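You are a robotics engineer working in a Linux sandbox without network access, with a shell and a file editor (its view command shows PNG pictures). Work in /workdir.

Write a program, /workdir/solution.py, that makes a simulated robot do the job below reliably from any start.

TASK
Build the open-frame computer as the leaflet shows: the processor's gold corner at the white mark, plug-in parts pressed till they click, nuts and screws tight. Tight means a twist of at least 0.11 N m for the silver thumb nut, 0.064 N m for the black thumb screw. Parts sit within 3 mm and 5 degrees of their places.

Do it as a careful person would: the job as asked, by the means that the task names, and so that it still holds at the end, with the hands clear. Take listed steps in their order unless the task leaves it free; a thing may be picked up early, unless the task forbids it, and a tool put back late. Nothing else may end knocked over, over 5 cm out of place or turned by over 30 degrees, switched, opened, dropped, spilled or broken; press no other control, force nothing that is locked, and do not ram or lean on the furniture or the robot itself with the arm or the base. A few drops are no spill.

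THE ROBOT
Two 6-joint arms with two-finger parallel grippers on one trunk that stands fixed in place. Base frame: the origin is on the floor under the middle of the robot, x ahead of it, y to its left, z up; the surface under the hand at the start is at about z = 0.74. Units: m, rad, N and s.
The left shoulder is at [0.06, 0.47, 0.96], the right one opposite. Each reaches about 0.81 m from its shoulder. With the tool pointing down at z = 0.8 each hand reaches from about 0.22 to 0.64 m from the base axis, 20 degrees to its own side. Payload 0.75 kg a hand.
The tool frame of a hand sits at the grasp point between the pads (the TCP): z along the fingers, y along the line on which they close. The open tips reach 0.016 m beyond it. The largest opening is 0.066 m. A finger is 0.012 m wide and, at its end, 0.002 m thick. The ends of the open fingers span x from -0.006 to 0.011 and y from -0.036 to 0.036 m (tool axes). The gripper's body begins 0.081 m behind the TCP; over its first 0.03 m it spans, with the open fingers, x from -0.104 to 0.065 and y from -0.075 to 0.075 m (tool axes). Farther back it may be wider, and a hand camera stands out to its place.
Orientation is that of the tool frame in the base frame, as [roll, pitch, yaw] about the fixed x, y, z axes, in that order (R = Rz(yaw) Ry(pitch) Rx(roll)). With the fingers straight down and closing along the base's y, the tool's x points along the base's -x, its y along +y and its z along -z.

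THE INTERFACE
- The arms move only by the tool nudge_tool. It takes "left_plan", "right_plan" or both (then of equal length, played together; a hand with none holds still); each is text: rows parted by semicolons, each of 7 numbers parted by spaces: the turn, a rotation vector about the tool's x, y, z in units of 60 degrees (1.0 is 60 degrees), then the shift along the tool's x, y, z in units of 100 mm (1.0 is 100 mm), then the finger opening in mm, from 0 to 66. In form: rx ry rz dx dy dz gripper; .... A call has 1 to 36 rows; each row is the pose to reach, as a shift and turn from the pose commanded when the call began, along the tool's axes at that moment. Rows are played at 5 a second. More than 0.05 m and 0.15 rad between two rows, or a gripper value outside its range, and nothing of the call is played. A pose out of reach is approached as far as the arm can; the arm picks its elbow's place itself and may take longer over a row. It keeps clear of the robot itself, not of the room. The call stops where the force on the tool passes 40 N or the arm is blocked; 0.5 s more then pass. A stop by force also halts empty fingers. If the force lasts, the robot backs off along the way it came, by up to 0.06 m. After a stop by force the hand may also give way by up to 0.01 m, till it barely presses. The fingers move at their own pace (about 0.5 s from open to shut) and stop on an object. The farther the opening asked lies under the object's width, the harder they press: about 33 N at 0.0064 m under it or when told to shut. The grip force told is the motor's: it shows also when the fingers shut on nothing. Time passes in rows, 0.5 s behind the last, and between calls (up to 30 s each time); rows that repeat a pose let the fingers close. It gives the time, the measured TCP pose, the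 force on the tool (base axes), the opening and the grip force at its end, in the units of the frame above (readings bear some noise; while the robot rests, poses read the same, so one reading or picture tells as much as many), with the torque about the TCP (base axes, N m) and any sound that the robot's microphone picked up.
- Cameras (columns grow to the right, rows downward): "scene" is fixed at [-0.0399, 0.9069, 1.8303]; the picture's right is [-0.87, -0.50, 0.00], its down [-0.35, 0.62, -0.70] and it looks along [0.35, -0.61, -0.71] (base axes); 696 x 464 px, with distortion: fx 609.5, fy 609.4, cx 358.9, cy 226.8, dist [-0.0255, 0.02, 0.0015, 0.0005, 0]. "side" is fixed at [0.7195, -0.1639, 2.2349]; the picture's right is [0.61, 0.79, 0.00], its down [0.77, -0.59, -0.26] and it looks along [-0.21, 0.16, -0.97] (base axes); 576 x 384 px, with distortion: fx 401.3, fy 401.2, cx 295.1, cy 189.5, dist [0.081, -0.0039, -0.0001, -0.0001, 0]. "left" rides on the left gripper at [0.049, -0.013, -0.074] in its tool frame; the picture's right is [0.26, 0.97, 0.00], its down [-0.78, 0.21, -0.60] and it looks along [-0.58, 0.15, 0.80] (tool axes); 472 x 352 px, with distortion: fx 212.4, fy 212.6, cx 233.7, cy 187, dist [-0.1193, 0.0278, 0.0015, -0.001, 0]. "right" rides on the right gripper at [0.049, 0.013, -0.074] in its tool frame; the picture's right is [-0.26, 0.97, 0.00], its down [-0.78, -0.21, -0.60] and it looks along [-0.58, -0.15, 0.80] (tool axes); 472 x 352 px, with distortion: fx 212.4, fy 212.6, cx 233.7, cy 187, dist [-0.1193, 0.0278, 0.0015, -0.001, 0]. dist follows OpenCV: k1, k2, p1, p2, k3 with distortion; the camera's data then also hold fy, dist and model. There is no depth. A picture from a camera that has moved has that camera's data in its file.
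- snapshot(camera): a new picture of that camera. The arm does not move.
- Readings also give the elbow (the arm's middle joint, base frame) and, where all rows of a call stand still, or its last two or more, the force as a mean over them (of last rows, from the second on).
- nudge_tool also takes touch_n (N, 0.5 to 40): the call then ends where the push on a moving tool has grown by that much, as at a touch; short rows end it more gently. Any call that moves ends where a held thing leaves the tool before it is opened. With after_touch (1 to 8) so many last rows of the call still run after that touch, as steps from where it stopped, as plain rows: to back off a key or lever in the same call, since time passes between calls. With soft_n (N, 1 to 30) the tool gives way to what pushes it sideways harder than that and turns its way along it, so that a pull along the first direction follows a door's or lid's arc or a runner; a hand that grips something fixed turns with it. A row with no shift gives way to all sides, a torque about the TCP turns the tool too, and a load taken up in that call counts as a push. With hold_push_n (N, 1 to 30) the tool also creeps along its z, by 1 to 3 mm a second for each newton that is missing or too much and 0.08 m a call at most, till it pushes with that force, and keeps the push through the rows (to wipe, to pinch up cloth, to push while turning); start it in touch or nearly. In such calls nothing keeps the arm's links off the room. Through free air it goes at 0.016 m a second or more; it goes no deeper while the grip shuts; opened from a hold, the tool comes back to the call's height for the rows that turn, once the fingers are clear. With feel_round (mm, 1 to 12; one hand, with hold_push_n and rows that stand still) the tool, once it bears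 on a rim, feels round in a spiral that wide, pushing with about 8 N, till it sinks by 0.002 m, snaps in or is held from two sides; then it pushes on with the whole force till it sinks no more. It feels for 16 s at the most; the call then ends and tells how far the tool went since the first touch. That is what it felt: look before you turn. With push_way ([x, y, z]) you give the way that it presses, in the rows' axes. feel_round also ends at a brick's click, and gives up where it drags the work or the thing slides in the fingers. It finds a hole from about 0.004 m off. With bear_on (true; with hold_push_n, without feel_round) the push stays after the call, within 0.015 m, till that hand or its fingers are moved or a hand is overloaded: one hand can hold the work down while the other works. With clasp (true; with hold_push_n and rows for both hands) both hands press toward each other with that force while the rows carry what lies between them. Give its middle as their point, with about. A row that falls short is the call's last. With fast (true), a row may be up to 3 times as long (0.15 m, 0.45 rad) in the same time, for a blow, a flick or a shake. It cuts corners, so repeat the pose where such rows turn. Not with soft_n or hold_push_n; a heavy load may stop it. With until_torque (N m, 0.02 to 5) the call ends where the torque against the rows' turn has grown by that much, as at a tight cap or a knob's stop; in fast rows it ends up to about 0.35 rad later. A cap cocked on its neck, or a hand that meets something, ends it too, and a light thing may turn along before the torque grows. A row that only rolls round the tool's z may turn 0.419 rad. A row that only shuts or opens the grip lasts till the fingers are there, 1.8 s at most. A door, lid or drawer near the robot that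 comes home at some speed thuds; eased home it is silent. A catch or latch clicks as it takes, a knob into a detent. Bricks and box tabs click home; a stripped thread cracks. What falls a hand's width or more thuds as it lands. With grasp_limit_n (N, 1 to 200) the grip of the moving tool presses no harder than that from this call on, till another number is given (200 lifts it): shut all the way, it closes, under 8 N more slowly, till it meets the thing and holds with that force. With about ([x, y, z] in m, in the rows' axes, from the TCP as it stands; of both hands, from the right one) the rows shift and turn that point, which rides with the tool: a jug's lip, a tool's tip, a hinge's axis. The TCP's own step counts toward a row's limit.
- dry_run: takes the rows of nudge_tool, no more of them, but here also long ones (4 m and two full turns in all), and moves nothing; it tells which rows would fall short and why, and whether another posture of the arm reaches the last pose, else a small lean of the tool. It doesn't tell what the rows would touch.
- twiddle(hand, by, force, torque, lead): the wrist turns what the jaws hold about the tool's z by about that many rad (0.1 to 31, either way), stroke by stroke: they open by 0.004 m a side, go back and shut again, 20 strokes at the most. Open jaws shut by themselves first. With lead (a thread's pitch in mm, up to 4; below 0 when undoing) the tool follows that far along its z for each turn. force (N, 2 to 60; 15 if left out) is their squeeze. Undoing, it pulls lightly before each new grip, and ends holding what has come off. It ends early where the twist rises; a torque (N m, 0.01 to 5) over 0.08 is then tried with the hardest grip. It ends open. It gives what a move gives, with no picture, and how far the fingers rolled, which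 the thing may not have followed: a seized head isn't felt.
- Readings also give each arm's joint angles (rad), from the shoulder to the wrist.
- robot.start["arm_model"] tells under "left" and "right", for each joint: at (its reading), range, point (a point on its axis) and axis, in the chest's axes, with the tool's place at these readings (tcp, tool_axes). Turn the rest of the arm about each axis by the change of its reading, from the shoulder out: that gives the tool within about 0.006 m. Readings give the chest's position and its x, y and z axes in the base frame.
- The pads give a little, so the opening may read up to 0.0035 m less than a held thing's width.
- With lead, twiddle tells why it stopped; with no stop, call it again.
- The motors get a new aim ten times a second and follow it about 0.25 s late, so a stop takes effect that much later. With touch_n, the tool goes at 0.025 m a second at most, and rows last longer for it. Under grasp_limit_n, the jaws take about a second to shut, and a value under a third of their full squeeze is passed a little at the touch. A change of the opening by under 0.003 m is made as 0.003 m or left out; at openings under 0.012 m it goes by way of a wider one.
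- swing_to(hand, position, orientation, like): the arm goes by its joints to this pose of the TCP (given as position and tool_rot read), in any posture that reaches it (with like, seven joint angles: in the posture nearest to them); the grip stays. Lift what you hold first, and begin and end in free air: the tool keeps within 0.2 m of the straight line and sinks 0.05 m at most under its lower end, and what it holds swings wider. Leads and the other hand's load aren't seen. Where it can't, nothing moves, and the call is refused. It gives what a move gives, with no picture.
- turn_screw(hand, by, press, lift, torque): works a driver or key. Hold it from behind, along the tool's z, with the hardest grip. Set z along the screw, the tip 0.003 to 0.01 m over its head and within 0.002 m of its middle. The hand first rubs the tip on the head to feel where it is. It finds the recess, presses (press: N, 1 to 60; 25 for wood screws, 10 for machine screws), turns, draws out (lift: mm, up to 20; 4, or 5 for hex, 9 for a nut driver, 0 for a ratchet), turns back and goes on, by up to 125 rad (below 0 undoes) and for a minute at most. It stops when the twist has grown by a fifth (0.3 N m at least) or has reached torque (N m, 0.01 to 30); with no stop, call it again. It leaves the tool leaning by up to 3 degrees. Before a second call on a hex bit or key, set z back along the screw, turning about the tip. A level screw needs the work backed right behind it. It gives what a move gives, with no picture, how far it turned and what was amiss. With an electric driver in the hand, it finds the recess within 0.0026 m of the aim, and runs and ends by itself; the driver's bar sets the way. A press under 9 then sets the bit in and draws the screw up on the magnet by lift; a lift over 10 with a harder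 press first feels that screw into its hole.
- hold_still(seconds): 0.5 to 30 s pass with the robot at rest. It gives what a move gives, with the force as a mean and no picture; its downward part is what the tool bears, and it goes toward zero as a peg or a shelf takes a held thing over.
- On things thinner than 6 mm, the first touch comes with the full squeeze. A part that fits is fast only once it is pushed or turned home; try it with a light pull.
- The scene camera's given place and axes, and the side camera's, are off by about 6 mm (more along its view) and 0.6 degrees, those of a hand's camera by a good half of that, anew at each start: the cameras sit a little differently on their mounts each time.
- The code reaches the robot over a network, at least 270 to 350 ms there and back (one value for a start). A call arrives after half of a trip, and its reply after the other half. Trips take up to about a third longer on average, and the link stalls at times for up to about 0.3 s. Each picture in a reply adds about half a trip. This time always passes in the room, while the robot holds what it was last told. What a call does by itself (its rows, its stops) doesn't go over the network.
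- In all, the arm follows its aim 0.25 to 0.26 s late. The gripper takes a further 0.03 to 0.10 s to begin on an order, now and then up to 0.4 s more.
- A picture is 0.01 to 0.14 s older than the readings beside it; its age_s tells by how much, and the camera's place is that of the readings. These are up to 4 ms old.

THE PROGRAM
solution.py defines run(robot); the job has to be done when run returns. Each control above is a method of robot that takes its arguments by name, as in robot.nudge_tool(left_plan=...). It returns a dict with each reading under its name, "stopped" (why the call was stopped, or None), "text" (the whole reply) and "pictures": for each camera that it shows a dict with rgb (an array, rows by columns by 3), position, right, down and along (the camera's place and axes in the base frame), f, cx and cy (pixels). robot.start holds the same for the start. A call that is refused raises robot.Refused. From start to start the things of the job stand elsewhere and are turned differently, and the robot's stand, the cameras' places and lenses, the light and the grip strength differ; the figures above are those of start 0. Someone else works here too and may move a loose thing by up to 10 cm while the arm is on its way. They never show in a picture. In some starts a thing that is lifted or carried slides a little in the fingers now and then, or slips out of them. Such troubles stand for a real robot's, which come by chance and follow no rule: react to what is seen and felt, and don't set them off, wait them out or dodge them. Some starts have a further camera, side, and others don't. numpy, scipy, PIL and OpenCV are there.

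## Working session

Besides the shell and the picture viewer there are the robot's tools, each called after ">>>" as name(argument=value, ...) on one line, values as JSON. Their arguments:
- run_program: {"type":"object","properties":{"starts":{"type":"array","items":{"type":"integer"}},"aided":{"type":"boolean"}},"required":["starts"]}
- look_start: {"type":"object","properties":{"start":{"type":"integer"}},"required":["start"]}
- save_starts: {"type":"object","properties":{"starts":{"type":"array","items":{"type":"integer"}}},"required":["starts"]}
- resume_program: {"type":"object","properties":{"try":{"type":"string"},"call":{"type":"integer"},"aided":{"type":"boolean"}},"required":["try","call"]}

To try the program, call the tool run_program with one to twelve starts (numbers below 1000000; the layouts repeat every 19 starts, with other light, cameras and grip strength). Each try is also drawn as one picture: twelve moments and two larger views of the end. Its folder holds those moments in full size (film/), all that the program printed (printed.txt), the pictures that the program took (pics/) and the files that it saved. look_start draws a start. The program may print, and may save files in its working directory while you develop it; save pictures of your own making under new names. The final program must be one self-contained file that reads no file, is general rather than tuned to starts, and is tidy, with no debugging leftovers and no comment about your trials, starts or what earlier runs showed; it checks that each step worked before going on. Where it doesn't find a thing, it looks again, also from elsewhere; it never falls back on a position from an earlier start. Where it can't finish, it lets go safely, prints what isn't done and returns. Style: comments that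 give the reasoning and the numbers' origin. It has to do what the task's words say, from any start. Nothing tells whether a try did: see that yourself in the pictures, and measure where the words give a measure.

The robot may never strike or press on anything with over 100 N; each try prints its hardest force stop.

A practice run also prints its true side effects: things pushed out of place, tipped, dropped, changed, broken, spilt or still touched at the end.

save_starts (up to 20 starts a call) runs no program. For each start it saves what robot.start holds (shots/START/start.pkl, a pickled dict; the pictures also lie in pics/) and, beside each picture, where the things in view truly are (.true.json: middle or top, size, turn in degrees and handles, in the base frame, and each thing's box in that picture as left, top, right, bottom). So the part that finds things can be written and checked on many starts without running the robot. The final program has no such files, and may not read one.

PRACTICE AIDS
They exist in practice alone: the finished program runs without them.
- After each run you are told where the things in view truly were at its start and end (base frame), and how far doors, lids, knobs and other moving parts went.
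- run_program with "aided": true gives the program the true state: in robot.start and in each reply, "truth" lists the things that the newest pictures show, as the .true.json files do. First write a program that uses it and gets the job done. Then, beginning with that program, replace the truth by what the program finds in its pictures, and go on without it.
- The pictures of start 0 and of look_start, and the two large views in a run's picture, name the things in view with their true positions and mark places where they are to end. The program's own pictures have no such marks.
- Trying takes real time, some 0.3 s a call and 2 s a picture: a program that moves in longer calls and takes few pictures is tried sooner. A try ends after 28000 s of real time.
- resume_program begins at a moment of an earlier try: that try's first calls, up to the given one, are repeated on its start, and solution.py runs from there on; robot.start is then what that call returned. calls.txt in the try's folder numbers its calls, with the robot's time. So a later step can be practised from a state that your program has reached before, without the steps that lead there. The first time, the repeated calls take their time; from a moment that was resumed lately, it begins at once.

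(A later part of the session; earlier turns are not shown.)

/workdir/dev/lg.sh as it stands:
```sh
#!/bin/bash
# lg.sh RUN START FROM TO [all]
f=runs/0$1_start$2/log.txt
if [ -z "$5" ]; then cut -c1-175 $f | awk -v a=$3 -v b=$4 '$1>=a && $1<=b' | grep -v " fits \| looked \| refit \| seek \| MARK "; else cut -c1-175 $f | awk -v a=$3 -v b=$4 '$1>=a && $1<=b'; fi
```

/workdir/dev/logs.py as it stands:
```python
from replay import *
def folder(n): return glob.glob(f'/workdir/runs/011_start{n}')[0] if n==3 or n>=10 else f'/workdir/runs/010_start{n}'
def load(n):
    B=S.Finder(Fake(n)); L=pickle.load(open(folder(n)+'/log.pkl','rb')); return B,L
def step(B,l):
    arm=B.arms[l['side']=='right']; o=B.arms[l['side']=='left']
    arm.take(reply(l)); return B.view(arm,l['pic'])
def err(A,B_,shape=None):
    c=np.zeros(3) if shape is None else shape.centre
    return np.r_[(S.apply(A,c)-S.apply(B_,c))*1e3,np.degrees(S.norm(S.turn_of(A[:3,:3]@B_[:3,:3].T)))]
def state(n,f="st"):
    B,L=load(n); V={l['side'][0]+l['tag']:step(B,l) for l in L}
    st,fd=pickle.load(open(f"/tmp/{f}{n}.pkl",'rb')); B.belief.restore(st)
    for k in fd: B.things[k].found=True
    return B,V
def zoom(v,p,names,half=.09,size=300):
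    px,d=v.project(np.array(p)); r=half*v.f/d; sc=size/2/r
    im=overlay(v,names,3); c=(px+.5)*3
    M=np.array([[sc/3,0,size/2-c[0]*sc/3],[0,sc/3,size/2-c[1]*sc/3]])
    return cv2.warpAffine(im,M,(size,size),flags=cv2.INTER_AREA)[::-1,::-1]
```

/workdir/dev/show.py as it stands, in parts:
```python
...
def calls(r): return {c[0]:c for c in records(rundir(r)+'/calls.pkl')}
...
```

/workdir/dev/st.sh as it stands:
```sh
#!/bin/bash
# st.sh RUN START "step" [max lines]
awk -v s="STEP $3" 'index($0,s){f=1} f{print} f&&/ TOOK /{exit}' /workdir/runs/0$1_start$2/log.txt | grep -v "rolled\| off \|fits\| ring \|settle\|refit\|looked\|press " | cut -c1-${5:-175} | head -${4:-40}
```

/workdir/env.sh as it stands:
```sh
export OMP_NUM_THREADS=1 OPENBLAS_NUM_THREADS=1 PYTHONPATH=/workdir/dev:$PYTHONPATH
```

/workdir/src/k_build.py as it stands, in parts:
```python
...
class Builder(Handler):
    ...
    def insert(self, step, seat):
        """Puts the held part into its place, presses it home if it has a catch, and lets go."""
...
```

```bash
cd /workdir; . ./env.sh; dev/st.sh 35 226 cooler 150 | cut -c1-200; dev/st.sh 35 224 cooler 40 | cut -c1-200; cat dev/why2.py; cat dev/dry.py
```

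```text
420 1101 STEP cooler
420 1101 LEG cooler left 15.3 False [0.077 -0.097 -0.992] [-0 -0 -1] [0.593 0.371 0.862] [0 0 -1] False 
422 1110 confirm cooler 0.427
429 1122 shut 34.3 34 33.2
432 1127 swing 0.44@54 0.15@83 0.44@54 0.44@54 0.44@54 0.19@38
432 1127 lifted 34.3 [-0.1 0 4.9 -0 53.8 -0]
432 1127 LEG cooler left 13.5 False [-0.008 0.007 -1] [0.467 0.658 -0.59] [0.593 0.371 0.862] [0 0 -1] True 
436 1140 swing 0.48@1 0.48@1 0.48@1 0.48@1 0.48@1 0.48@-0
436 1140 tilt 1.22 [1.9 1.4 29.1]
440 1146 swing 0.47@0 0.47@0 0.47@1 0.47@0 0.47@0 0.47@1
440 1146 tilt 0.435 [0.3 2 10]
443 1153 swing 0.47@-0 0.47@-0 0.47@-0 0.48@-0 0.47@-0 0.48@-0
443 1153 tilt 0.34 [-0.7 0.6 -1.6]
447 1162 confirm cooler 0.493
447 1162 LEG cooler left 10 False [0.306 -0.236 -0.923] [0.468 0.797 -0.383] [0.533 0.234 0.789] [0 1 0] True 
450 1176 confirm cooler 0.454
455 1186 shut 43.7 44 33.2
457 1188 lifted 43.7 [0.676 0.091 0.538 0.352 -0.515 0.133]
461 1205 swing 0.46@1 0.47@1 0.47@1 0.47@1 0.47@1 0.47@1
461 1205 tilt 0.663 [0.2 -3.1 32.9]
465 1211 swing 0.42@0 0.42@0 0.42@0 0.42@0 0.42@0 0.42@0
465 1211 tilt 0.496 [0.9 -3.3 12.5]
468 1217 swing 0.43@1 0.43@1 0.44@1 0.43@1 0.43@1 0.11@-24
468 1217 tilt 0.714 [-0 -1.1 1.5]
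473 1228 confirm cooler 0.523
473 1228 LEG cooler left 2.12 True [-0.165 -0.474 -0.865] [-0.005 -0.866 -0.5] [0.307 0.038 0.767] [0 -0 1] True 
473 1228 TROUBLE cooler no free way for the arm
484 1258 again 0.55/2.34
484 1258 LEG cooler left 2.25 True [-0.169 -0.483 -0.859] [-0.003 -0.866 -0.5] [0.307 0.038 0.767] [0 -0 1] True 
487 1271 confirm cooler 0.409
494 1285 shut 43.7 44 33.2
496 1287 lifted 43.7 [-1.8 -0.3 -3.3 -0.3 0 0.5]
501 1302 over [-3.2 0.7 33.1] [-0.184 0.202 -0.229] [-2.5 2.1 -4.7] 43.7
507 1314 hover [-0.2 0.9 7.3] [0.598 0.238 0.128] [5.4 -4.9 -7.6] 43.7
508 1318 down [-0.5 1.7 2.7] [0.291 -0.065 -0.032] [1.9 -2.1 -3.6] 43.7
511 1323 seen [0 0.2 2.9] [-0.083 -0.155 0.147] [-1.4 2.6 3] 43.7
512 1327 slid [0.3 -0.4 2.9] [-0.39 -0.066 0.051] [0.9 1.6 1.2] 43.7
515 1334   * nudge_tool None heard: snap
517 1338   * nudge_tool None heard: pop
520 1340 let go [0.6 -0 2.7] [-0.175 -0.168 0.394]
520 1340    truth cooler fan 1.34e+03 [0.373 0.439 0.792] -83 0 [0.746 0.838]
520 1340    truth cooler fan 1.34e+03 [0.373 0.439 0.792] -83 0 [0.746 0.838]
520 1340    truth tower cooler 1.34e+03 [0.29 0.037 0.828] -90 0 [0.767 0.889]
520 1340    truth tower cooler 1.34e+03 [0.29 0.037 0.828] -90 0 [0.767 0.889]
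541 1390 LEG cooler left 0.391 True [0.004 -0.134 -0.991] [0 -0.131 -0.991] [0.307 0.039 0.767] [0 -0 1] True 
543 1394 confirm cooler 0.0855
543 1394 TROUBLE cooler the cooler is not where it was
553 1412 again 0.11/-0.55 0.10/-0.50 0.11/-0.56
555 1417 seek cooler 1 0.511 0.131 0 [0.31 -0.019 0.823] [-0.999 0.051 -0]
558 1432 seek cooler 2 0.489 0.243 1 [0.31 -0.019 0.823] [-0.999 0.051 -0.004]
558 1432 TROUBLE cooler no way to take the cooler to its place
570 1464 again 0.43/0.67
570 1464 TROUBLE cooler no way to take the cooler to its place
582 1494 again 0.44/0.66
582 1494 TROUBLE cooler no way to take the cooler to its place
594 1525 again 0.42/0.54
594 1525 TROUBLE cooler no way to take the cooler to its place
606 1556 again 0.43/0.69
606 1556 TROUBLE cooler no way to take the cooler to its place
613 1573 FAILED cooler Trouble('the cooler could not be fitted')
615 1578 MARK cooler
615 1578 TOOK cooler 477 real 2.93e+03 cpu 200
452 1168 STEP cooler
452 1168 LEG cooler left 20.4 False [0.217 -0.371 -0.903] [0 0 -1] [0.269 0.174 0.862] [0 0 -1] False 
454 1203 confirm cooler 0.455
463 1219 shut 34.2 34 32.6
466 1224 swing 0.63@-42 0.62@-41 0.32@-76 0.32@-72 0.63@-41 0.31@-72
466 1224 lifted 34.2 [-1.6 0 0.5 -0 -41.5 0]
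466 1224 LEG cooler left 13 False [-0.02 0.002 -1] [0.142 0.647 -0.749] [0.466 0.537 0.862] [0 0 -1] True 
471 1242 swing 0.60@29 0.61@29 0.60@29 0.60@29 0.61@29 0.31@10
471 1242 tilt 29.3 [-1.8 1.6 21.6]
475 1250 swing 0.57@-0 0.57@-0 0.57@-0 0.57@-0 0.57@-0 0.57@-0
475 1250 tilt 0.549 [1.9 -0.6 9.2]
478 1257 swing 0.60@0 0.60@0 0.60@0 0.60@0 0.36@-20 0.60@0
478 1257 tilt 0.129 [-1.3 1.2 -0.6]
482 1265 confirm cooler 0.571
482 1265 LEG cooler left 9.58 False [-0.372 0.083 -0.925] [-0.055 -0.922 -0.383] [0.264 -0.032 0.789] [0 -1 0] True 
484 1272 confirm cooler 0.5
490 1284 shut 43.7 44 32.8
492 1285 lifted 43.7 [0.3 -0 -2.6 -0.2 -0.2 -0]
497 1309 swing 0.46@0 0.46@0 0.28@7 0.46@0 0.46@-0 0.20@-17
497 1309 tilt 0.715 [-1.1 -3.4 31.9]
501 1316 swing 0.43@0 0.43@-0 0.43@0 0.42@0 0.42@0 0.20@-17
501 1316 tilt 0.553 [-1.2 -2.4 13.4]
504 1324 swing 0.43@0 0.43@0 0.43@0 0.43@0 0.17@-15 0.44@-0
504 1324 tilt 0.173 [1.2 -0.1 0.3]
508 1332 confirm cooler 0.139
513 1349 again 0.14/0.12
515 1353 seek cooler 1 0.173 0.165 0 [0.174 -0.157 0.808] [0.088 0.023 0.996]
517 1358 seek cooler 2 0.202 0.147 0 [0.174 -0.158 0.806] [0.078 0.062 0.995]
519 1364 seek cooler 3 0.253 0.136 1 [0.184 -0.105 0.79] [0.561 -0.041 0.827]
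521 1372 seek cooler 4 0.541 0.119 0 [0.423 0.002 0.834] [0.22 -0.142 -0.965]
524 1386 seek cooler 5 0.129 0.0892 1 [0.208 -0.055 0.796] [0.816 0.056 0.575]
527 1400 seek cooler 6 0.175 0.133 1 [0.208 -0.048 0.794] [0.717 0.071 0.694]
529 1408 seek cooler 7 0.173 0.151 1 [0.175 -0.186 0.801] [0.292 -0.019 0.956]
531 1417 seek cooler 8 0.0847 0.0553 2 [0.149 -0.122 0.808] [0.007 -0.375 0.927]
533 1427 seek cooler 9 0.117 0.115 1 [0.161 -0.191 0.807] [-0.046 -0.202 0.978]
535 1436 seek cooler 10 0.174 0.151 0 [0.476 0.073 0.842] [-0.311 0.033 -0.95]
539 1449 seek cooler 1 0.128 0.112 0 [0.587 0.651 0.8] [0.219 -0.031 0.975]
541 1454 seek cooler 2 0.131 0.0832 0 [0.614 0.714 0.807] [-0.15 0.065 -0.987]
543 1460 seek cooler 3 0.109 0.107 0 [0.593 0.653 0.803] [0.136 0.077 0.988]
545 1468 seek cooler 4 0.0727 0.0414 0 [0.574 0.249 0.834] [-0.272 -0.141 -0.952]
from show import *
r,n,name=sys.argv[1],int(sys.argv[2]),sys.argv[3]; V=views(r); n=min(V,key=lambda k:abs(k-n)); B,arm=bench(r,V[n]); th=B.things[name]
print(n,th.found,np.round(th.T,3)); print([x for x in truths(r,name.split()[0]) if x[0]==n])
if not th.found: th.found=True
for arm in B.arms:
    hands=th.T@np.array([g.hand for g in th.part.grips]); c=B.reach_costs(arm,hands); obs=B.obstacles(arm,[th],other=False); names=['table','wall','stand']+[t.name for t in B.things.values() if t.found and t is not th]+['keepoff','upper']
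    for k in np.argsort(c)[:int(sys.argv[4])]:
        if not np.isfinite(c[k]): break
        g=th.part.grips[k]; room,op=B.grip_room(arm,hands[k],g.width,obs,(0,3,5,7,10),(th.part.shape,th.T))
        q=arm.joints_for(np.array([S.backed(hands[k],d) for d in (0,.008,.02,.045)])); rr=B.hand_rooms(arm,q,op,obs).min(1)
        print(arm.side,k,'%.1f'%c[k],np.round(g.hand[:3,3]*1e3),np.round(hands[k][:3,2],2),'room %.1f'%(room*1e3),names[np.argmin(rr)],'%.1f'%(rr.min()*1e3))
st=[s for s in S.STEPS if s.name==name][0]; t=time.time()
try: leg=B.plan(th,B.things[st.base].T@B.seats(st)); print(leg.cost,leg.arm.side,leg.last,leg.grip.shove,np.round(leg.goal[:3,3],3))
except S.Trouble as e: print(e)
print(time.time()-t)
"""dry.py layouts [steps]: the whole job on an ideal robot without pictures"""
from logs import *
import os, types, traceback
from mock import Mock
P=pickle.load(open('/workdir/dev/poses.pkl','rb'))
class Ideal(Mock):
    def __init__(s,n): super().__init__(n); s.o['stopped']=None; s.o['text']=''; s.B=None
    def nudge_tool(s,**kw):
        o=dict(super().nudge_tool(**kw))
        for a in s.B.arms:
            q=a.ik(s.cmd[a.side]); T=a.fk(q+a.sag(q)); o[a.side+'_position']=T[:3,3]; o[a.side+'_tool_rot']=S.Rotation.from_matrix(T[:3,:3]).as_euler('xyz')
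            o[a.side+'_width']=max(o[a.side+'_width'], s.B.holding.get(a.side,0)); o[a.side+'_contact_force']=o[a.side+'_wrist_torque']=np.zeros(3)
        if getattr(s,'tw',0):
            for a in s.B.arms:
                if a.side+'_plan' in kw: o[a.side+'_width']=max(s.tw,o[a.side+'_width'])
            if 'until_torque' in kw:
                s.n+=1
                if s.n>6:
                    o['stopped']='torque'
        return o
    def twiddle(s,**kw):
        o=s.nudge_tool(); o['text']='twist'; return o
class Dry(S.Builder):
    verbose=False
    def __init__(s,n):
        r=Ideal(n); super().__init__(r); r.B=s; s.holding={}; s.floor=S.TABLE; s.clutter=np.zeros(S.MAP.SHAPE,np.float32); s.r=r
        for a in s.arms: r.cmd[a.side]=a.command
        T=truth(n)
        for k,t in s.things.items():
            p=P[n].get(k,T.get(k))
            if p is not None and t.kind=='screw' and os.environ.get('FLIP') and abs(p[2,2])<.5: p=S.turned(p,S.Z*np.pi,S.apply(p,t.part.shape.centre))
            if p is not None: s.put(t,p,S.spread(1,1))
    def note(s,*w):
        if s.verbose or w[0] in('LEG','TROUBLE','twist','shove','shoved'): print('  ',round(s.r.o['t']),*[np.round(x,2) if isinstance(x,(float,np.ndarray)) else x for x in w])
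    def glance(s,arm,*things):
        s.r.pics+=1; return types.SimpleNamespace(fits=[types.SimpleNamespace(quality=.5,weight=50) for t in things],T=arm.hand@arm.mount.value)
    def confirm(s,*a): pass
    def find_gold(s,*a): pass
    def fix(s,a): a.hover=lambda: a.play([a.ik(a.command)-(a.sag(a.q) if a.reply['stopped'] else 0)])
    def push(s,arm,hand,forces,point,wobble=1.2,aside=0): super().push(arm,hand,np.zeros(len(forces)),point,wobble)
    def pick(s,thing,leg): s.w=leg.grip.width; super().pick(thing,leg)
    def fingers_to(s,arm,opening,rows=2,squeeze=200):
        s.holding[arm.side]=s.w-.001 if rows>=4 else 0; super().fingers_to(arm,opening,rows)
    def find_swing(s,thing,grip,angles,arms): thing.estimate.value=S.inv(grip)
    def inspect(s,thing,place,*a): thing.found=True; return True
    def check_trays(s): pass
    def find_again(s,step): s.things[step.name].found=True
    def tighten(s,step): s.r.tw=s.things[step.name].part.grips[0].width-.001; s.r.n=0; super().tighten(step); s.r.tw=0
    def feel_in(s,step,wanted): s.slide(s.things[step.name].arm,wanted(step.inside-1))
    def press(s,arm,hand,point,most,clicks): s.link.catches.append(1)
if __name__=='__main__':
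    for n in map(int,sys.argv[1].split(',')):
        B=Dry(n); print('== layout',n); B.verbose=len(sys.argv)>3
        for st in S.STEPS:
            if len(sys.argv)>2 and sys.argv[2]!='all' and not any(k in st.name for k in sys.argv[2].split(',')):
                B.put_on(B.things[st.name],B.things[st.base],st.seat,S.spread(1,1)); continue
            t=time.time()
            try: B.install(st)
            except S.Trouble as e:
                print('  TROUBLE',st.name,e)
                for a in B.arms:
                    if a.held: B.detach(a); B.holding[a.side]=0
                B.put_on(B.things[st.name],B.things[st.base],st.seat,S.spread(1,1))
            print('  cpu %.1f'%(time.time()-t),st.name)
        print('sim',round(B.r.o['t']),'calls',B.r.calls,'pics',B.r.pics)
```

View /workdir/runs/035_start218/film.png

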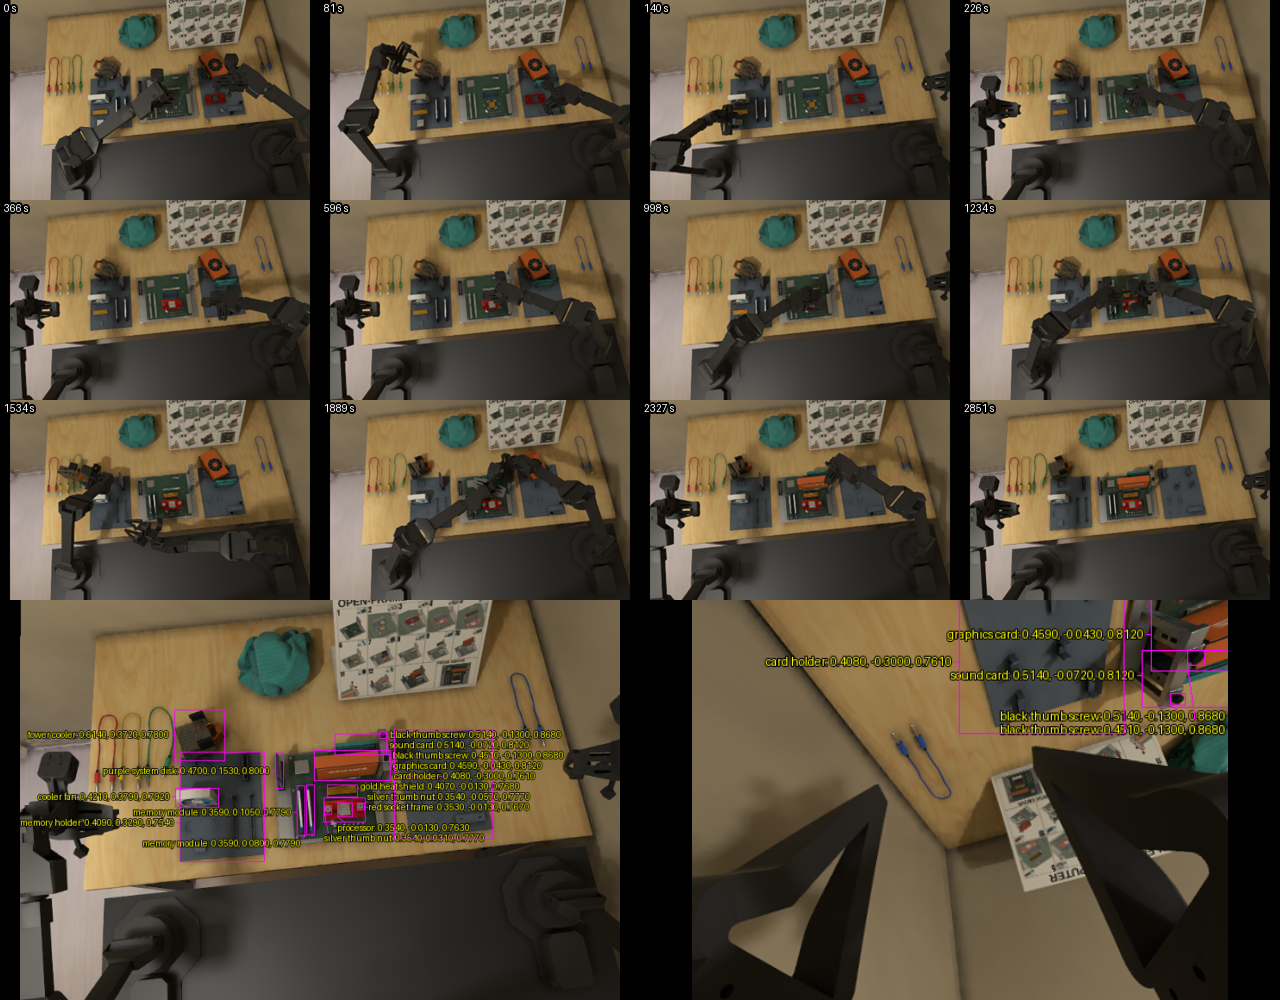

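```bash
cd /workdir; . ./env.sh; dev/lg.sh 35 226 512 543 all | cut -c1-220 | head -90; cat src/c_parts.py | sed -n '/def pinch/,$p' | grep -n -i -B1 -A14 "cooler" | head -90
```

```text
512 1327 slid [0.3 -0.4 2.9] [-0.39 -0.066 0.051] [0.9 1.6 1.2] 43.7
513 1329 press 6 [-0.2 0.4 2.8] [2.4 -1.3 6.6]
514 1332 press 9.5 [0.2 0.5 2.6] [-1 3.4 15.2]
515 1334   * nudge_tool None heard: snap
515 1334 press 13 [0.2 0.7 2.2] [2.2 0.6 20.3]
517 1338   * nudge_tool None heard: pop
520 1340 looked [[0.3 312.4] [0.4 284.4]]
520 1340 let go [0.6 -0 2.7] [-0.175 -0.168 0.394]
520 1340    truth cooler fan 1.34e+03 [0.373 0.439 0.792] -83 0 [0.746 0.838]
520 1340    truth cooler fan 1.34e+03 [0.373 0.439 0.792] -83 0 [0.746 0.838]
520 1340    truth tower cooler 1.34e+03 [0.29 0.037 0.828] -90 0 [0.767 0.889]
520 1340    truth tower cooler 1.34e+03 [0.29 0.037 0.828] -90 0 [0.767 0.889]
523 1352 looked [[0.1 354.6]]
523 1352 to press [0.6 -0 2.7] [-0.175 -0.168 0.394]
525 1356 fits []
525 1356 settle [2.7 -3.6 5.9] [-1 -0.6 -0.1]
526 1360 settle [1.1 -0.1 6] [-0.493 -0.416 0.174]
528 1362 fits []
528 1362 settle [-1.5 -0.5 3.9] [-0.338 -0.257 -0.291]
529 1365 settle [-1.3 0.7 2.2] [-0.003 -0.057 -0.245]
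531 1370 press 6 [-1.4 3.4 -6.4] [-0.5 -0.8 0.1]
535 1376 looked [[0.1 338.9]]
535 1376 to press [0.6 -0 2.7] [-0.175 -0.168 0.394]
537 1380 fits []
537 1380 settle [-0 -0.5 -3.9] [0.271 0.045 -0.149]
539 1385 press 6 [-7.6 -1.1 -7.1] [-4.1 4.2 -0.6]
541 1390 LEG cooler left 0.391 True [0.004 -0.134 -0.991] [0 -0.131 -0.991] [0.307 0.039 0.767] [0 -0 1] True 
543 1394 confirm cooler 0.0855
543 1394 TROUBLE cooler the cooler is not where it was
78-    'memory': Part(MEMORY, 0.04, (Z, Y), (), grips=along_top((0, 0, 28), X, (0, -35, 35), Y, 7, 10), likes=HALF_TURN),
79:    'cooler': Part(COOLER, 0.3, (unit([0.89, 0, -0.45]), Z, Y, -Y, -X, -Z, unit([0.64, 0, 0.77])), (Y, -Y, -Z, Z), (0, 0, 68),
80-                   pinch((0, 0, 100), X, 44, beyond=12) + pinch((0, 0, 50), X, 44, Z, 30, 12, 0.5)
81-                   + pinch((0, 20, 84), X, 44, -Y, 45, 12, 0.5) + pinch((0, -20, 84), X, 44, Y, 45, 12, 0.5)
82-                   + dangling((0, 0, 5), (0, 0, 68), Y, 34, [unit([-1, 0, 0.5])], 5)),
83-    'fan': Part(FAN, 0.08, (Z, X, -X), (Z, Y, -Z, -Y), likes=QUARTER_TURNS[1:],
84-                grips=repeated(pinch((0, 0, 88), X, 25, beyond=4), turned(np.eye(4), QUARTER_TURNS, FAN.centre))),
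85-    'sound card': Part(SOUND_CARD, 0.1, (Z, X, -X, -Y), (-Y,), (5, -10, 48), along_top((4.8, -5, 64), Y, (0, -35, 35), X, 15.2, 12)
86-                       + dangling((8.5, -77.5, 105.2), (5, -10, 48), Z, 1.5, [X, -X], 5, (-20, 0, 20))),
87-    'graphics card': Part(GRAPHICS_CARD, 0.3, (X, -X, Z, -Y, unit([1, 0, 1]), unit([-1, 0, 1]), unit([-1, 0, 2])), (-Y,), (15, -10, 58),
88-                          along_top((15.3, -8, 84), Y, (0, -24, 28, -52, 56), X, 36.6, 12)
89-                          + pinch((15.3, 55, 58), X, 36.6, -Y, 45, 12, 2)
90-                          + [grip for y, price in ((-105, 1), (-109.3, 2), (-114.5, 4))
91-                             for grip in dangling((8.5, y, 105.2), (15, -10, 58), Z, 1.5, [X, -X], 5, (-20, 0, 20), price)]),
92-    'screw': Part(SCREW, 0.01, stands=(-X,), centre=(0, 0, 17), round=True,
93-                  grips=round_grips(18, 14, 3, 23) + pinch((5.2, 0, 2), Y, 3.8, X, 45, 0, 0.5)),
```

```bash
cd /workdir; . ./env.sh; cat > /tmp/q.py <<'E'
import sys; sys.path.insert(0,'/workdir/dev')
from show import *
C=calls('35_226') if callable(globals().get('calls')) else None
print(type(C), len(C))
for k in range(511,533):
    c=C[k]
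    print(k, type(c), (c.keys() if isinstance(c,dict) else len(c)))
    break
E
cd dev; python3 /tmp/q.py; cat show.py | head -50; grep -n "^51[3-9]\|^52[0-3]" ../runs/035_start226/calls.txt | cut -c1-260; sed -n '/^COOLER/,/^FAN/p' ../src/c_parts.py; sed -n '/^class Link/,/^class Arm/p' ../src/f_arm.py
```

```text
<class 'dict'> 1258
511 <class 'tuple'> 4
"""show.py RUN n,n,n [names] [half] : pictures of a run with the fitted models"""
from replay import *
from mock import Mock
import os
S=build.load('z'); _c=os.getcwd(); os.chdir('/tmp'); exec(open('/workdir/dev/wrap.py').read(),S.__dict__); os.chdir(_c)
import replay; replay.S=S
def records(f):
    with open(f,'rb') as h:
        while True:
            try: yield pickle.load(h)
            except EOFError: return
def rundir(r): return r if os.path.isdir(r) else glob.glob(f'/workdir/runs/*{r.split("_")[0]}_start{r.split("_")[1]}')[0]
def views(r): return {v['n']:v for v in records(rundir(r)+'/views.pkl')}
def calls(r): return {c[0]:c for c in records(rundir(r)+'/calls.pkl')}
def bench(r,rec,cls=None):
    B=(cls or getattr(S,'Builder',S.Handler))(Mock(int(rundir(r).split('start')[-1].split('_')[0])%19)); S.restore_state(B,rec['state']); return B,B.arms[rec['side']=='right']
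def zoomed(v,p,names,half=.05,size=380):
    px,d=v.project(np.array(p)); r=half*v.f/d; sc=size/2/r; k=4 if sc>3 else 2
    im=overlay(v,names,k) if names else cv2.resize((255*(v.rgb/255.)**(1/1.4)).astype(np.uint8),None,fx=k,fy=k,interpolation=cv2.INTER_CUBIC); c=(px+.5)*k
    return np.ascontiguousarray(cv2.warpAffine(im,np.array([[sc/k,0,size/2-c[0]*sc/k],[0,sc/k,size/2-c[1]*sc/k]]),(size,size))[::-1,::-1])
def grid(ims,cols=4):
    ims=list(ims)
    while len(ims)%cols and len(ims)>cols: ims.append(ims[0]*0)
    save(np.vstack([np.hstack(ims[i:i+cols]) for i in range(0,len(ims),cols)]))
def label(im,t): cv2.putText(im,str(t),(4,16),0,.55,(255,255,0),1); return im
def truths(r,name):
    for n,c in calls(r).items():
        for t in c[3].get('truth') or []:
            if name in t['name']: yield n,t['centre'],t['yaw'],t['tilt']
if __name__=='__main__':
    ims=[]; names=sys.argv[2].split(','); half=float(sys.argv[3])/1000
    for spec in sys.argv[1].split('+'):
        r,ns=spec.split(':'); V=views(r)
        for n in (min(V,key=lambda k:abs(k-int(x))) for x in ns.split(",")):
            B,arm=bench(r,V[n]); B.link.robot.snapshot=lambda camera:{'pictures':{camera:V[n]['pic']}}
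            th=[B.things[k] for k in names]; v=B.refresh(B.glance(arm,*[t for t in th if t.found]))
            nm=[k for k in names if k in v.scene] if len(sys.argv)<5 else []
            ims.append(label(zoomed(v,S.apply(th[0].T,th[0].part.shape.centre),nm,half) if half else np.ascontiguousarray(overlay(v,nm or [arm.side+' fingers'],1)[::-1,::-1][40:-40,40:-40]),f'{r} {n}'))
    grid(ims,4 if half else 3)
513:513 1329.2 s nudge_tool
514:514 1331.6 s nudge_tool
515:515 1333.9 s nudge_tool
516:516 1336.2 s nudge_tool
517:517 1337.6 s nudge_tool
518:518 1339.7 s nudge_tool
519:519 1340.0 s snapshot
520:520 1341.2 s snapshot
521:521 1346.4 s nudge_tool
522:522 1352.4 s nudge_tool
523:523 1352.8 s snapshot
COOLER = Shape(
    box('fins', 22, 46, (34, 119)) + box('grey', 22, 46, (119, 120.5)) + box('copper', 17, 17, (0, 12))
    + placed(mirrored(rod('copper', (0, 26), 3, (120.5, 122), sides=12) + rod('copper', (0, 26), 2.8, (22.6, 34), sides=8)
                      + prism('copper', [(14, 12), (15.2, 10.5), (28.8, 22.6), (23.2, 24.6)], (-2.8, 2.8), axis=0), 1),
             (-11, 0, 0), (0, 0, 0), (11, 0, 0))
    + mirrored(box('black', (-51, -12), (46.5, 49.5), (28, 63)) + box('black', (-51, -22), (36, 46.5), (28, 31))
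               + box('black', (-51, -49), (39, 46.5), (31, 63)), 1))

FAN = Shape(fan_housing() + rod('white', (0, 46), 16.9, (-11.3, 12.5), axis=0) + rod('sky', (0, 46), 42, (-6.2, 2.5), axis=0))
class Link:
    """Passes calls on to the robot. It keeps track of the catches heard to take (1) or let go (-1), and of parts that slip out."""

    def __init__(self, robot):
        self.robot, self.start, self.catches, self.slips = robot, robot.start, [], 0

    def call(self, control, **arguments):
        try:
            reply = getattr(self.robot, control)(**arguments)
        except self.robot.Refused as refusal:
            raise Trouble(f'the robot refused a move: {refusal}') from refusal
        self.catches += [-1 if sound == 'pop' else 1 for sound in re.findall('snap|click|pop', str(reply.get('heard')))]
        self.slips += 'left the tool' in str(reply.get('stopped'))
        return reply

    def clicked(self, since):
        return self.catches[since:][-1:] == [1]


class Arm:
```

```bash
cd /workdir/dev; . ../env.sh; timeout 200 python3 show.py 35_226:519,520,523,535 cooler 260; echo ok
```

```text
ok
```

View /tmp/a.png

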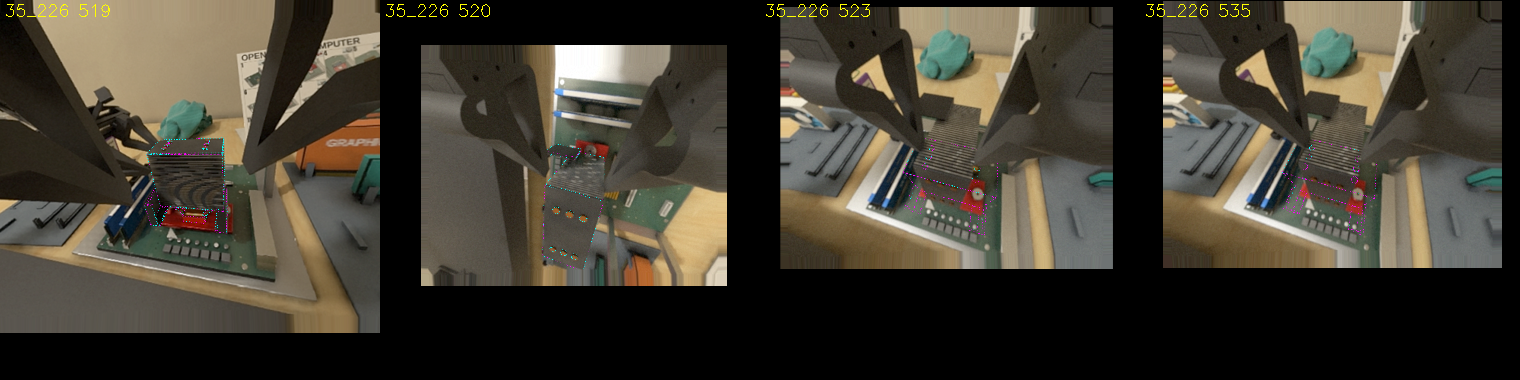

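```bash
cd /workdir/dev; . ../env.sh; cat > /tmp/q.py <<'E'
import sys; sys.path.insert(0,'/workdir/dev')
from show import *
np.set_printoptions(precision=3,suppress=True,linewidth=200)
C=calls(sys.argv[1]); side=sys.argv[4]
for k in range(int(sys.argv[2]),int(sys.argv[3])):
    n,name,kw,r=C[k]
    if name!='nudge_tool': continue
    rows=kw.get(side+'_plan'); 
    rows=np.array([[float(x) for x in row.split()] for row in rows.split(';')]) if rows else None
    print(n,round(r['t'],1),None if rows is None else (len(rows),rows[-1]),np.array(r[side+'_position']),np.degrees(r[side+'_tool_rot']).round(1),r[side+'_contact_force'],r[side+'_width'],r.get('heard'),r['stopped'])
E
python3 /tmp/q.py 35_226 511 533 left; sed -n '/^class Arm/,$p' ../src/f_arm.py
```

```text
512 1326.8 (7, array([-0.   , -0.003, -0.001, -0.027, -0.002,  0.006, 32.   ])) [0.321 0.059 0.862] [169.  -62.2 -74.7] [0.9, 1.6, 1.2] 0.0437 None None
513 1329.2 (7, array([-0.001, -0.023, -0.007, -0.101,  0.011,  0.008, 32.   ])) [0.32  0.059 0.862] [169.4 -61.9 -75. ] [2.4, -1.3, 6.6] 0.0437 None None
514 1331.6 (7, array([-0.001, -0.027, -0.008, -0.117,  0.014,  0.009, 32.   ])) [0.321 0.059 0.862] [169.2 -61.8 -74.8] [-1.0, 3.4, 15.2] 0.0437 None None
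515 1333.9 (7, array([-0.001, -0.027, -0.007, -0.116,  0.015,  0.01 , 32.   ])) [0.321 0.059 0.861] [169.8 -61.8 -75.2] [2.2, 0.6, 20.3] 0.0437 snap None
516 1336.2 (7, array([ 0.011,  0.093,  0.029,  0.412, -0.04 , -0.074, 32.   ])) [0.321 0.059 0.861] [169.8 -61.7 -75.2] [-1.0, 1.3, -2.7] 0.0437 None None
517 1337.6 (2, array([ 0. ,  0. ,  0. ,  0. , -0. ,  0. , 52.7])) [0.32  0.059 0.861] [169.7 -61.9 -75.1] [0.1, 1.0, -1.8] 0.0527 pop None
518 1339.7 (6, array([-0.001, -0.014, -0.003, -0.039, -0.   , -0.442, 52.7  ])) [0.316 0.1   0.881] [169.3 -61.7 -74.9] [-2.3, 2.5, 0.3] 0.0527 None None
521 1346.4 None [0.317 0.099 0.882] [169.6 -61.8 -75.2] [-0.4, 0.3, 2.1] 0.0527 None None
522 1352.4 (25, array([-0.787, -0.804,  1.362,  0.806,  0.268,  0.221, 35.   ])) [0.301 0.043 0.938] [ 179.7   -4.1 -174.5] [-4.4, 7.2, -5.4] 0.0437 None None
524 1356.5 (10, array([-0.   , -0.001, -0.009, -0.012,  0.014,  0.267,  3.   ])) [0.3   0.044 0.912] [ 179.6   -4.  -174.2] [-3.4, 5.9, -5.5] 0.0437 None None
526 1359.7 (8, array([ 0.015, -0.007,  0.002, -0.016, -0.031, -0.048,  3.   ])) [0.302 0.041 0.911] [-179.8   -3.9 -174.5] [0.2, 0.3, -6.0] 0.0437 None None
527 1361.9 (7, array([ 0.004, -0.003, -0.001, -0.003, -0.001, -0.024,  3.   ])) [0.305 0.041 0.914] [-179.6   -3.7 -174.1] [1.8, -1.9, -6.1] 0.0437 None None
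529 1365.2 (7, array([ 0.002, -0.002,  0.002,  0.004, -0.003, -0.011,  3.   ])) [0.304 0.04  0.915] [-179.3   -3.5 -174.2] [5.2, -8.2, -4.0] 0.0437 None None
530 1367.8 (9, array([-0.016,  0.006, -0.001,  0.002,  0.03 ,  0.159,  3.   ])) [0.303 0.043 0.905] [-179.8   -3.7 -174.2] [0.1, -0.8, -3.1] 0.0437 None None
531 1370.1 (7, array([-0.016,  0.006, -0.002,  0.002,  0.028,  0.137,  3.   ])) [0.302 0.044 0.896] [ 179.9   -3.7 -174.1] [-0.5, -0.8, 0.1] 0.0437 None None
532 1372.3 (7, array([ 0.013, -0.006, -0.002, -0.003, -0.008, -0.058,  3.   ])) [0.301 0.044 0.894] [ 179.9   -3.7 -174.1] [1.5, -2.9, -4.3] 0.0437 None None
class Arm:
    # From robot.start['arm_model']: the upper arm is 0.3 m long with a 0.0595 m crank, the forearm
    # 0.3 m, and the TCP lies 0.2 m beyond the wrist. The joints are waist, shoulder, elbow, forearm
    # roll, wrist bend and wrist roll.
    UPPER, CRANK, FORE, HAND = np.hypot(0.0595, 0.3), np.arctan2(0.0595, 0.3), 0.3, 0.2
    OPEN = 66 * MM
    # Their ranges, less a margin; the elbow and the wrist are also kept from going straight.
    LOW = np.array([-1.9, -1.7, 0.5, -2.95, 0.25, -2.95])
    HIGH = np.array([1.9, 1.15, 2.9, 2.95, 2.1, 2.95])
    # Measured on the joints (rad): how far each gives for 1 N m, and the half width of its friction.
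    # The signs let the joints' shares of a wobble largely cancel at the hand.
    GIVE = np.array([9, 7, 9, 25, 22, 55]) * 1e-3
    FRICTION = np.array([8, 18, -18, -10, 10, -10]) * 1e-3
    # Fitted to the rest positions across the workspace: each joint's sag for the upper arm, forearm and hand.
    SAG = np.array([[0, 52, 0, 0, 0, 0], [0, 43, 37, 0, 0, 0], [0, 3, 4, 8.5, 6.7, 0]]) * 1e-3

    def __init__(self, link, side, belief):
        self.link, self.side, self.belief = link, side, belief
        self.sign = 1 if side == 'left' else -1
        self.shoulder = np.array([0.06, 0.47 * self.sign, 0.96])
        self.held, self.grasp, self.slips, self.reply = None, 0, 0, link.start
        self.q = self.ik(self.reading())
        self.width, self.opening = link.start[side + '_width'], self.OPEN
        # The readings are off mainly by a steady angle at each joint; the rest changes with the posture.
        self.offsets = belief.new(np.zeros(6), np.diag((np.array([1.2, 1.2, 1.2, 2.5, 1.8, 2.5]) * DEG) ** 2))
        self.rest = belief.new(np.zeros(6), REST)
        self.mount = belief.new(inv(self.reading()) @ camera_pose(link.start['pictures'][side]), spread(3, 0.4))
        self.command = self.fk(self.q - self.sag(self.q))
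        self.tint = np.zeros(3, np.float32)  # its camera's colour cast

    def links(self, q):
        """For joint angles: the turns of the waist, the forearm, the rolled forearm and the tool; the elbow, the wrist."""
        q = np.moveaxis(q, -1, 0)
        waist = spin(2, q[0])
        fore = waist @ spin(1, q[1] + q[2])
        rolled = fore @ spin(2, q[3])
        elbow = self.shoulder + (waist @ spin(1, q[1] + self.CRANK))[..., 2] * self.UPPER
        return waist, fore, rolled, rolled @ spin(1, q[4]) @ spin(2, q[5]), elbow, elbow + fore[..., 2] * self.FORE

    def fk(self, q):
        *_, tool, _, wrist = self.links(q)
        return pose(tool, wrist + tool[..., 2] * self.HAND)

    def ik(self, T):
        """The elbow-up posture; a pose out of reach gets a straight elbow, which is outside LOW."""
        w = T[..., :3, 3] - T[..., :3, 2] * self.HAND - self.shoulder
        bend = np.arccos(np.clip(((w ** 2).sum(-1) - self.UPPER ** 2 - self.FORE ** 2) / (2 * self.UPPER * self.FORE), -1, 1))
        heading = np.arctan2(w[..., 1], w[..., 0])
        lean = (np.arctan2(np.hypot(w[..., 0], w[..., 1]), w[..., 2])
                - np.arctan2(self.FORE * np.sin(bend), self.UPPER + self.FORE * np.cos(bend)))
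        M = (spin(2, heading) @ spin(1, lean + bend)).swapaxes(-1, -2) @ T[..., :3, :3]
        return np.stack([heading, lean - self.CRANK, bend + self.CRANK, np.arctan2(M[..., 1, 2], M[..., 0, 2]),
                         np.arccos(np.clip(M[..., 2, 2], -1, 1)), np.arctan2(M[..., 2, 1], -M[..., 2, 0])], -1)

    def jacobian(self, q):
        waist, fore, rolled, tool, elbow, wrist = self.links(q)
        axes = np.array([Z, waist[:, 1], waist[:, 1], fore[:, 2], rolled[:, 1], tool[:, 2]])
        levers = wrist + tool[:, 2] * self.HAND - [self.shoulder, self.shoulder, elbow, wrist, wrist, wrist]
        return np.vstack([np.cross(axes, levers).T, axes.T])

    def leeway(self, q):
        return np.minimum(q - self.LOW, self.HIGH - q).min(-1)

    def reading(self):
        return pose(Rotation.from_euler('xyz', self.reply[self.side + '_tool_rot']).as_matrix(),
                    self.reply[self.side + '_position'])

    def hand_at(self, q):
        """Where the hand truly is when the joints read q."""
        return changed(self.fk(q + self.offsets.value), self.rest.value)

    def joints_for(self, hand):
        return self.ik(changed(hand, -self.rest.value)) - self.offsets.value

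    @property
    def hand(self):
        return self.hand_at(self.q)

    @property
    def tip(self):
        return apply(self.hand, TIP)

    @property
    def force(self):
        return np.array(self.reply[self.side + '_contact_force'])

    def errors(self, q):
        """How the hand's true pose depends on the filter's errors."""
        return self.jacobian(q) @ self.offsets.J + self.rest.J

    def carried(self, estimate, q):
        """The same for something that rides with the hand."""
        R = self.hand_at(q)[:3, :3]
        return lever(R @ estimate.value[:3, 3]) @ self.errors(q) + both(R) @ estimate.J

    def take(self, reply):
        """Takes in new readings. The unsteady part of the error is a new one after some 0.15 m or 0.6 rad."""
        before, self.reply = self.fk(self.q), reply
        self.q, self.width = self.ik(self.reading()), reply[self.side + '_width']
        step = change(before, self.reading())
        kept = np.exp(-norm(step[:3]) / 0.15 - norm(step[3:]) / 0.6)
        self.belief.redefine(self.rest, self.rest.value * kept, self.rest.J * kept, REST * (1 - kept ** 2))
        if self.held:
            self.belief.loosen(self.held.estimate, spread(0.5, 0.7) * (1 - kept))

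    def sag(self, q):
        """How far the joints rest beyond their command, under the weight of the arm and of what it holds."""
        *_, tool, elbow, wrist = self.links(q)
        J = self.jacobian(q)
        moments = np.cross([elbow - self.shoulder, wrist - elbow, tool[:, 2]], -Z) @ J[3:]
        sag = (self.SAG * moments).sum(0)
        if self.held:
            weight = -Z * 9.81 * self.held.part.mass
            arm = tool @ apply(self.held.estimate.value, self.held.part.centre)
            sag += self.GIVE * (J.T @ np.r_[weight, np.cross(arm, weight)])
        return sag

    def wobbling(self, rows, size, fade=6):
        """The rows with a wobble that fades out after them. It shakes each joint to the middle of its friction."""
        sizes = np.r_[np.ones(len(rows)), 1 - np.arange(1, fade + 1) / fade] * size
        return [*rows, *[rows[-1]] * fade] + self.FRICTION * (sizes * (-1) ** np.arange(len(sizes)))[:, None]

    def resync(self, share=1.0):
        """After a wobble in free air the joints rest at their command plus the sag, which tells what the command is.

        Returns the correction.
        """
        before = self.command
        self.command = changed(before, share * change(before, self.fk(self.q - self.sag(self.q))))
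        return self.command @ inv(before)

    def play(self, joints, opening=None, **options):
        """Sends commanded joint angles as rows, 36 to a call."""
        self.opening = self.opening if opening is None else opening
        poses = [self.command]
        for T in self.fk(np.array(joints)):
            back = change(T, poses[-1])
            count = 1 + int(max(norm(back[:3]) / 0.049, norm(back[3:]) / 0.148))  # the longest row allowed
            poses += list(changed(T, np.arange(count)[::-1, None] / count * back))
        for first in range(1, len(poses), 36):
            steps = inv(self.command) @ np.array(poses[first:first + 36])
            self.send(turn_of(steps[:, :3, :3]), steps[:, :3, 3], **options)

    def roll(self, angle, opening, step=0.41, **options):
        """Brings the fingers to an opening, then turns the wrist alone, by up to step in a row."""
        self.opening = opening
        turns = np.linspace(0, angle, int(abs(angle) / step) + 2)[:, None] * Z
        self.send(turns, 0 * turns, **options)

    def send(self, turns, shifts, **options):
        rows = np.c_[turns / (60 * DEG), shifts / 0.1, [round(self.opening / MM, 2)] * len(turns)]
        plan = '; '.join(' '.join(f'{number:.6f}' for number in row) for row in rows)
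        self.take(self.link.call('nudge_tool', **{self.side + '_plan': plan}, **options))
        self.command = self.command @ pose(turn(turns[-1]), shifts[-1])
        stopped = self.reply['stopped'] or self.reply.get(self.side + ' hand out of reach, approached as far as the arm can')
        if stopped:  # Then the robot holds the arm where it is.
            self.command = self.fk(self.q - self.sag(self.q))
            raise Stopped(stopped)
        if self.held and self.opening <= self.grasp and not self.holds():
            raise Trouble(f'the {self.held.kind} has slipped out')

    def holds(self):
        """Whether the fingers are still on what they took. For something as thin as a tab, the opening does not tell."""
        return self.width > self.grasp - 3.5 * MM if self.grasp > 4 * MM else self.slips == self.link.slips

    def hover(self):
        """Asks for just the pose that the arm is in, so that it pushes on nothing."""
        self.play([self.q - self.sag(self.q)])
```

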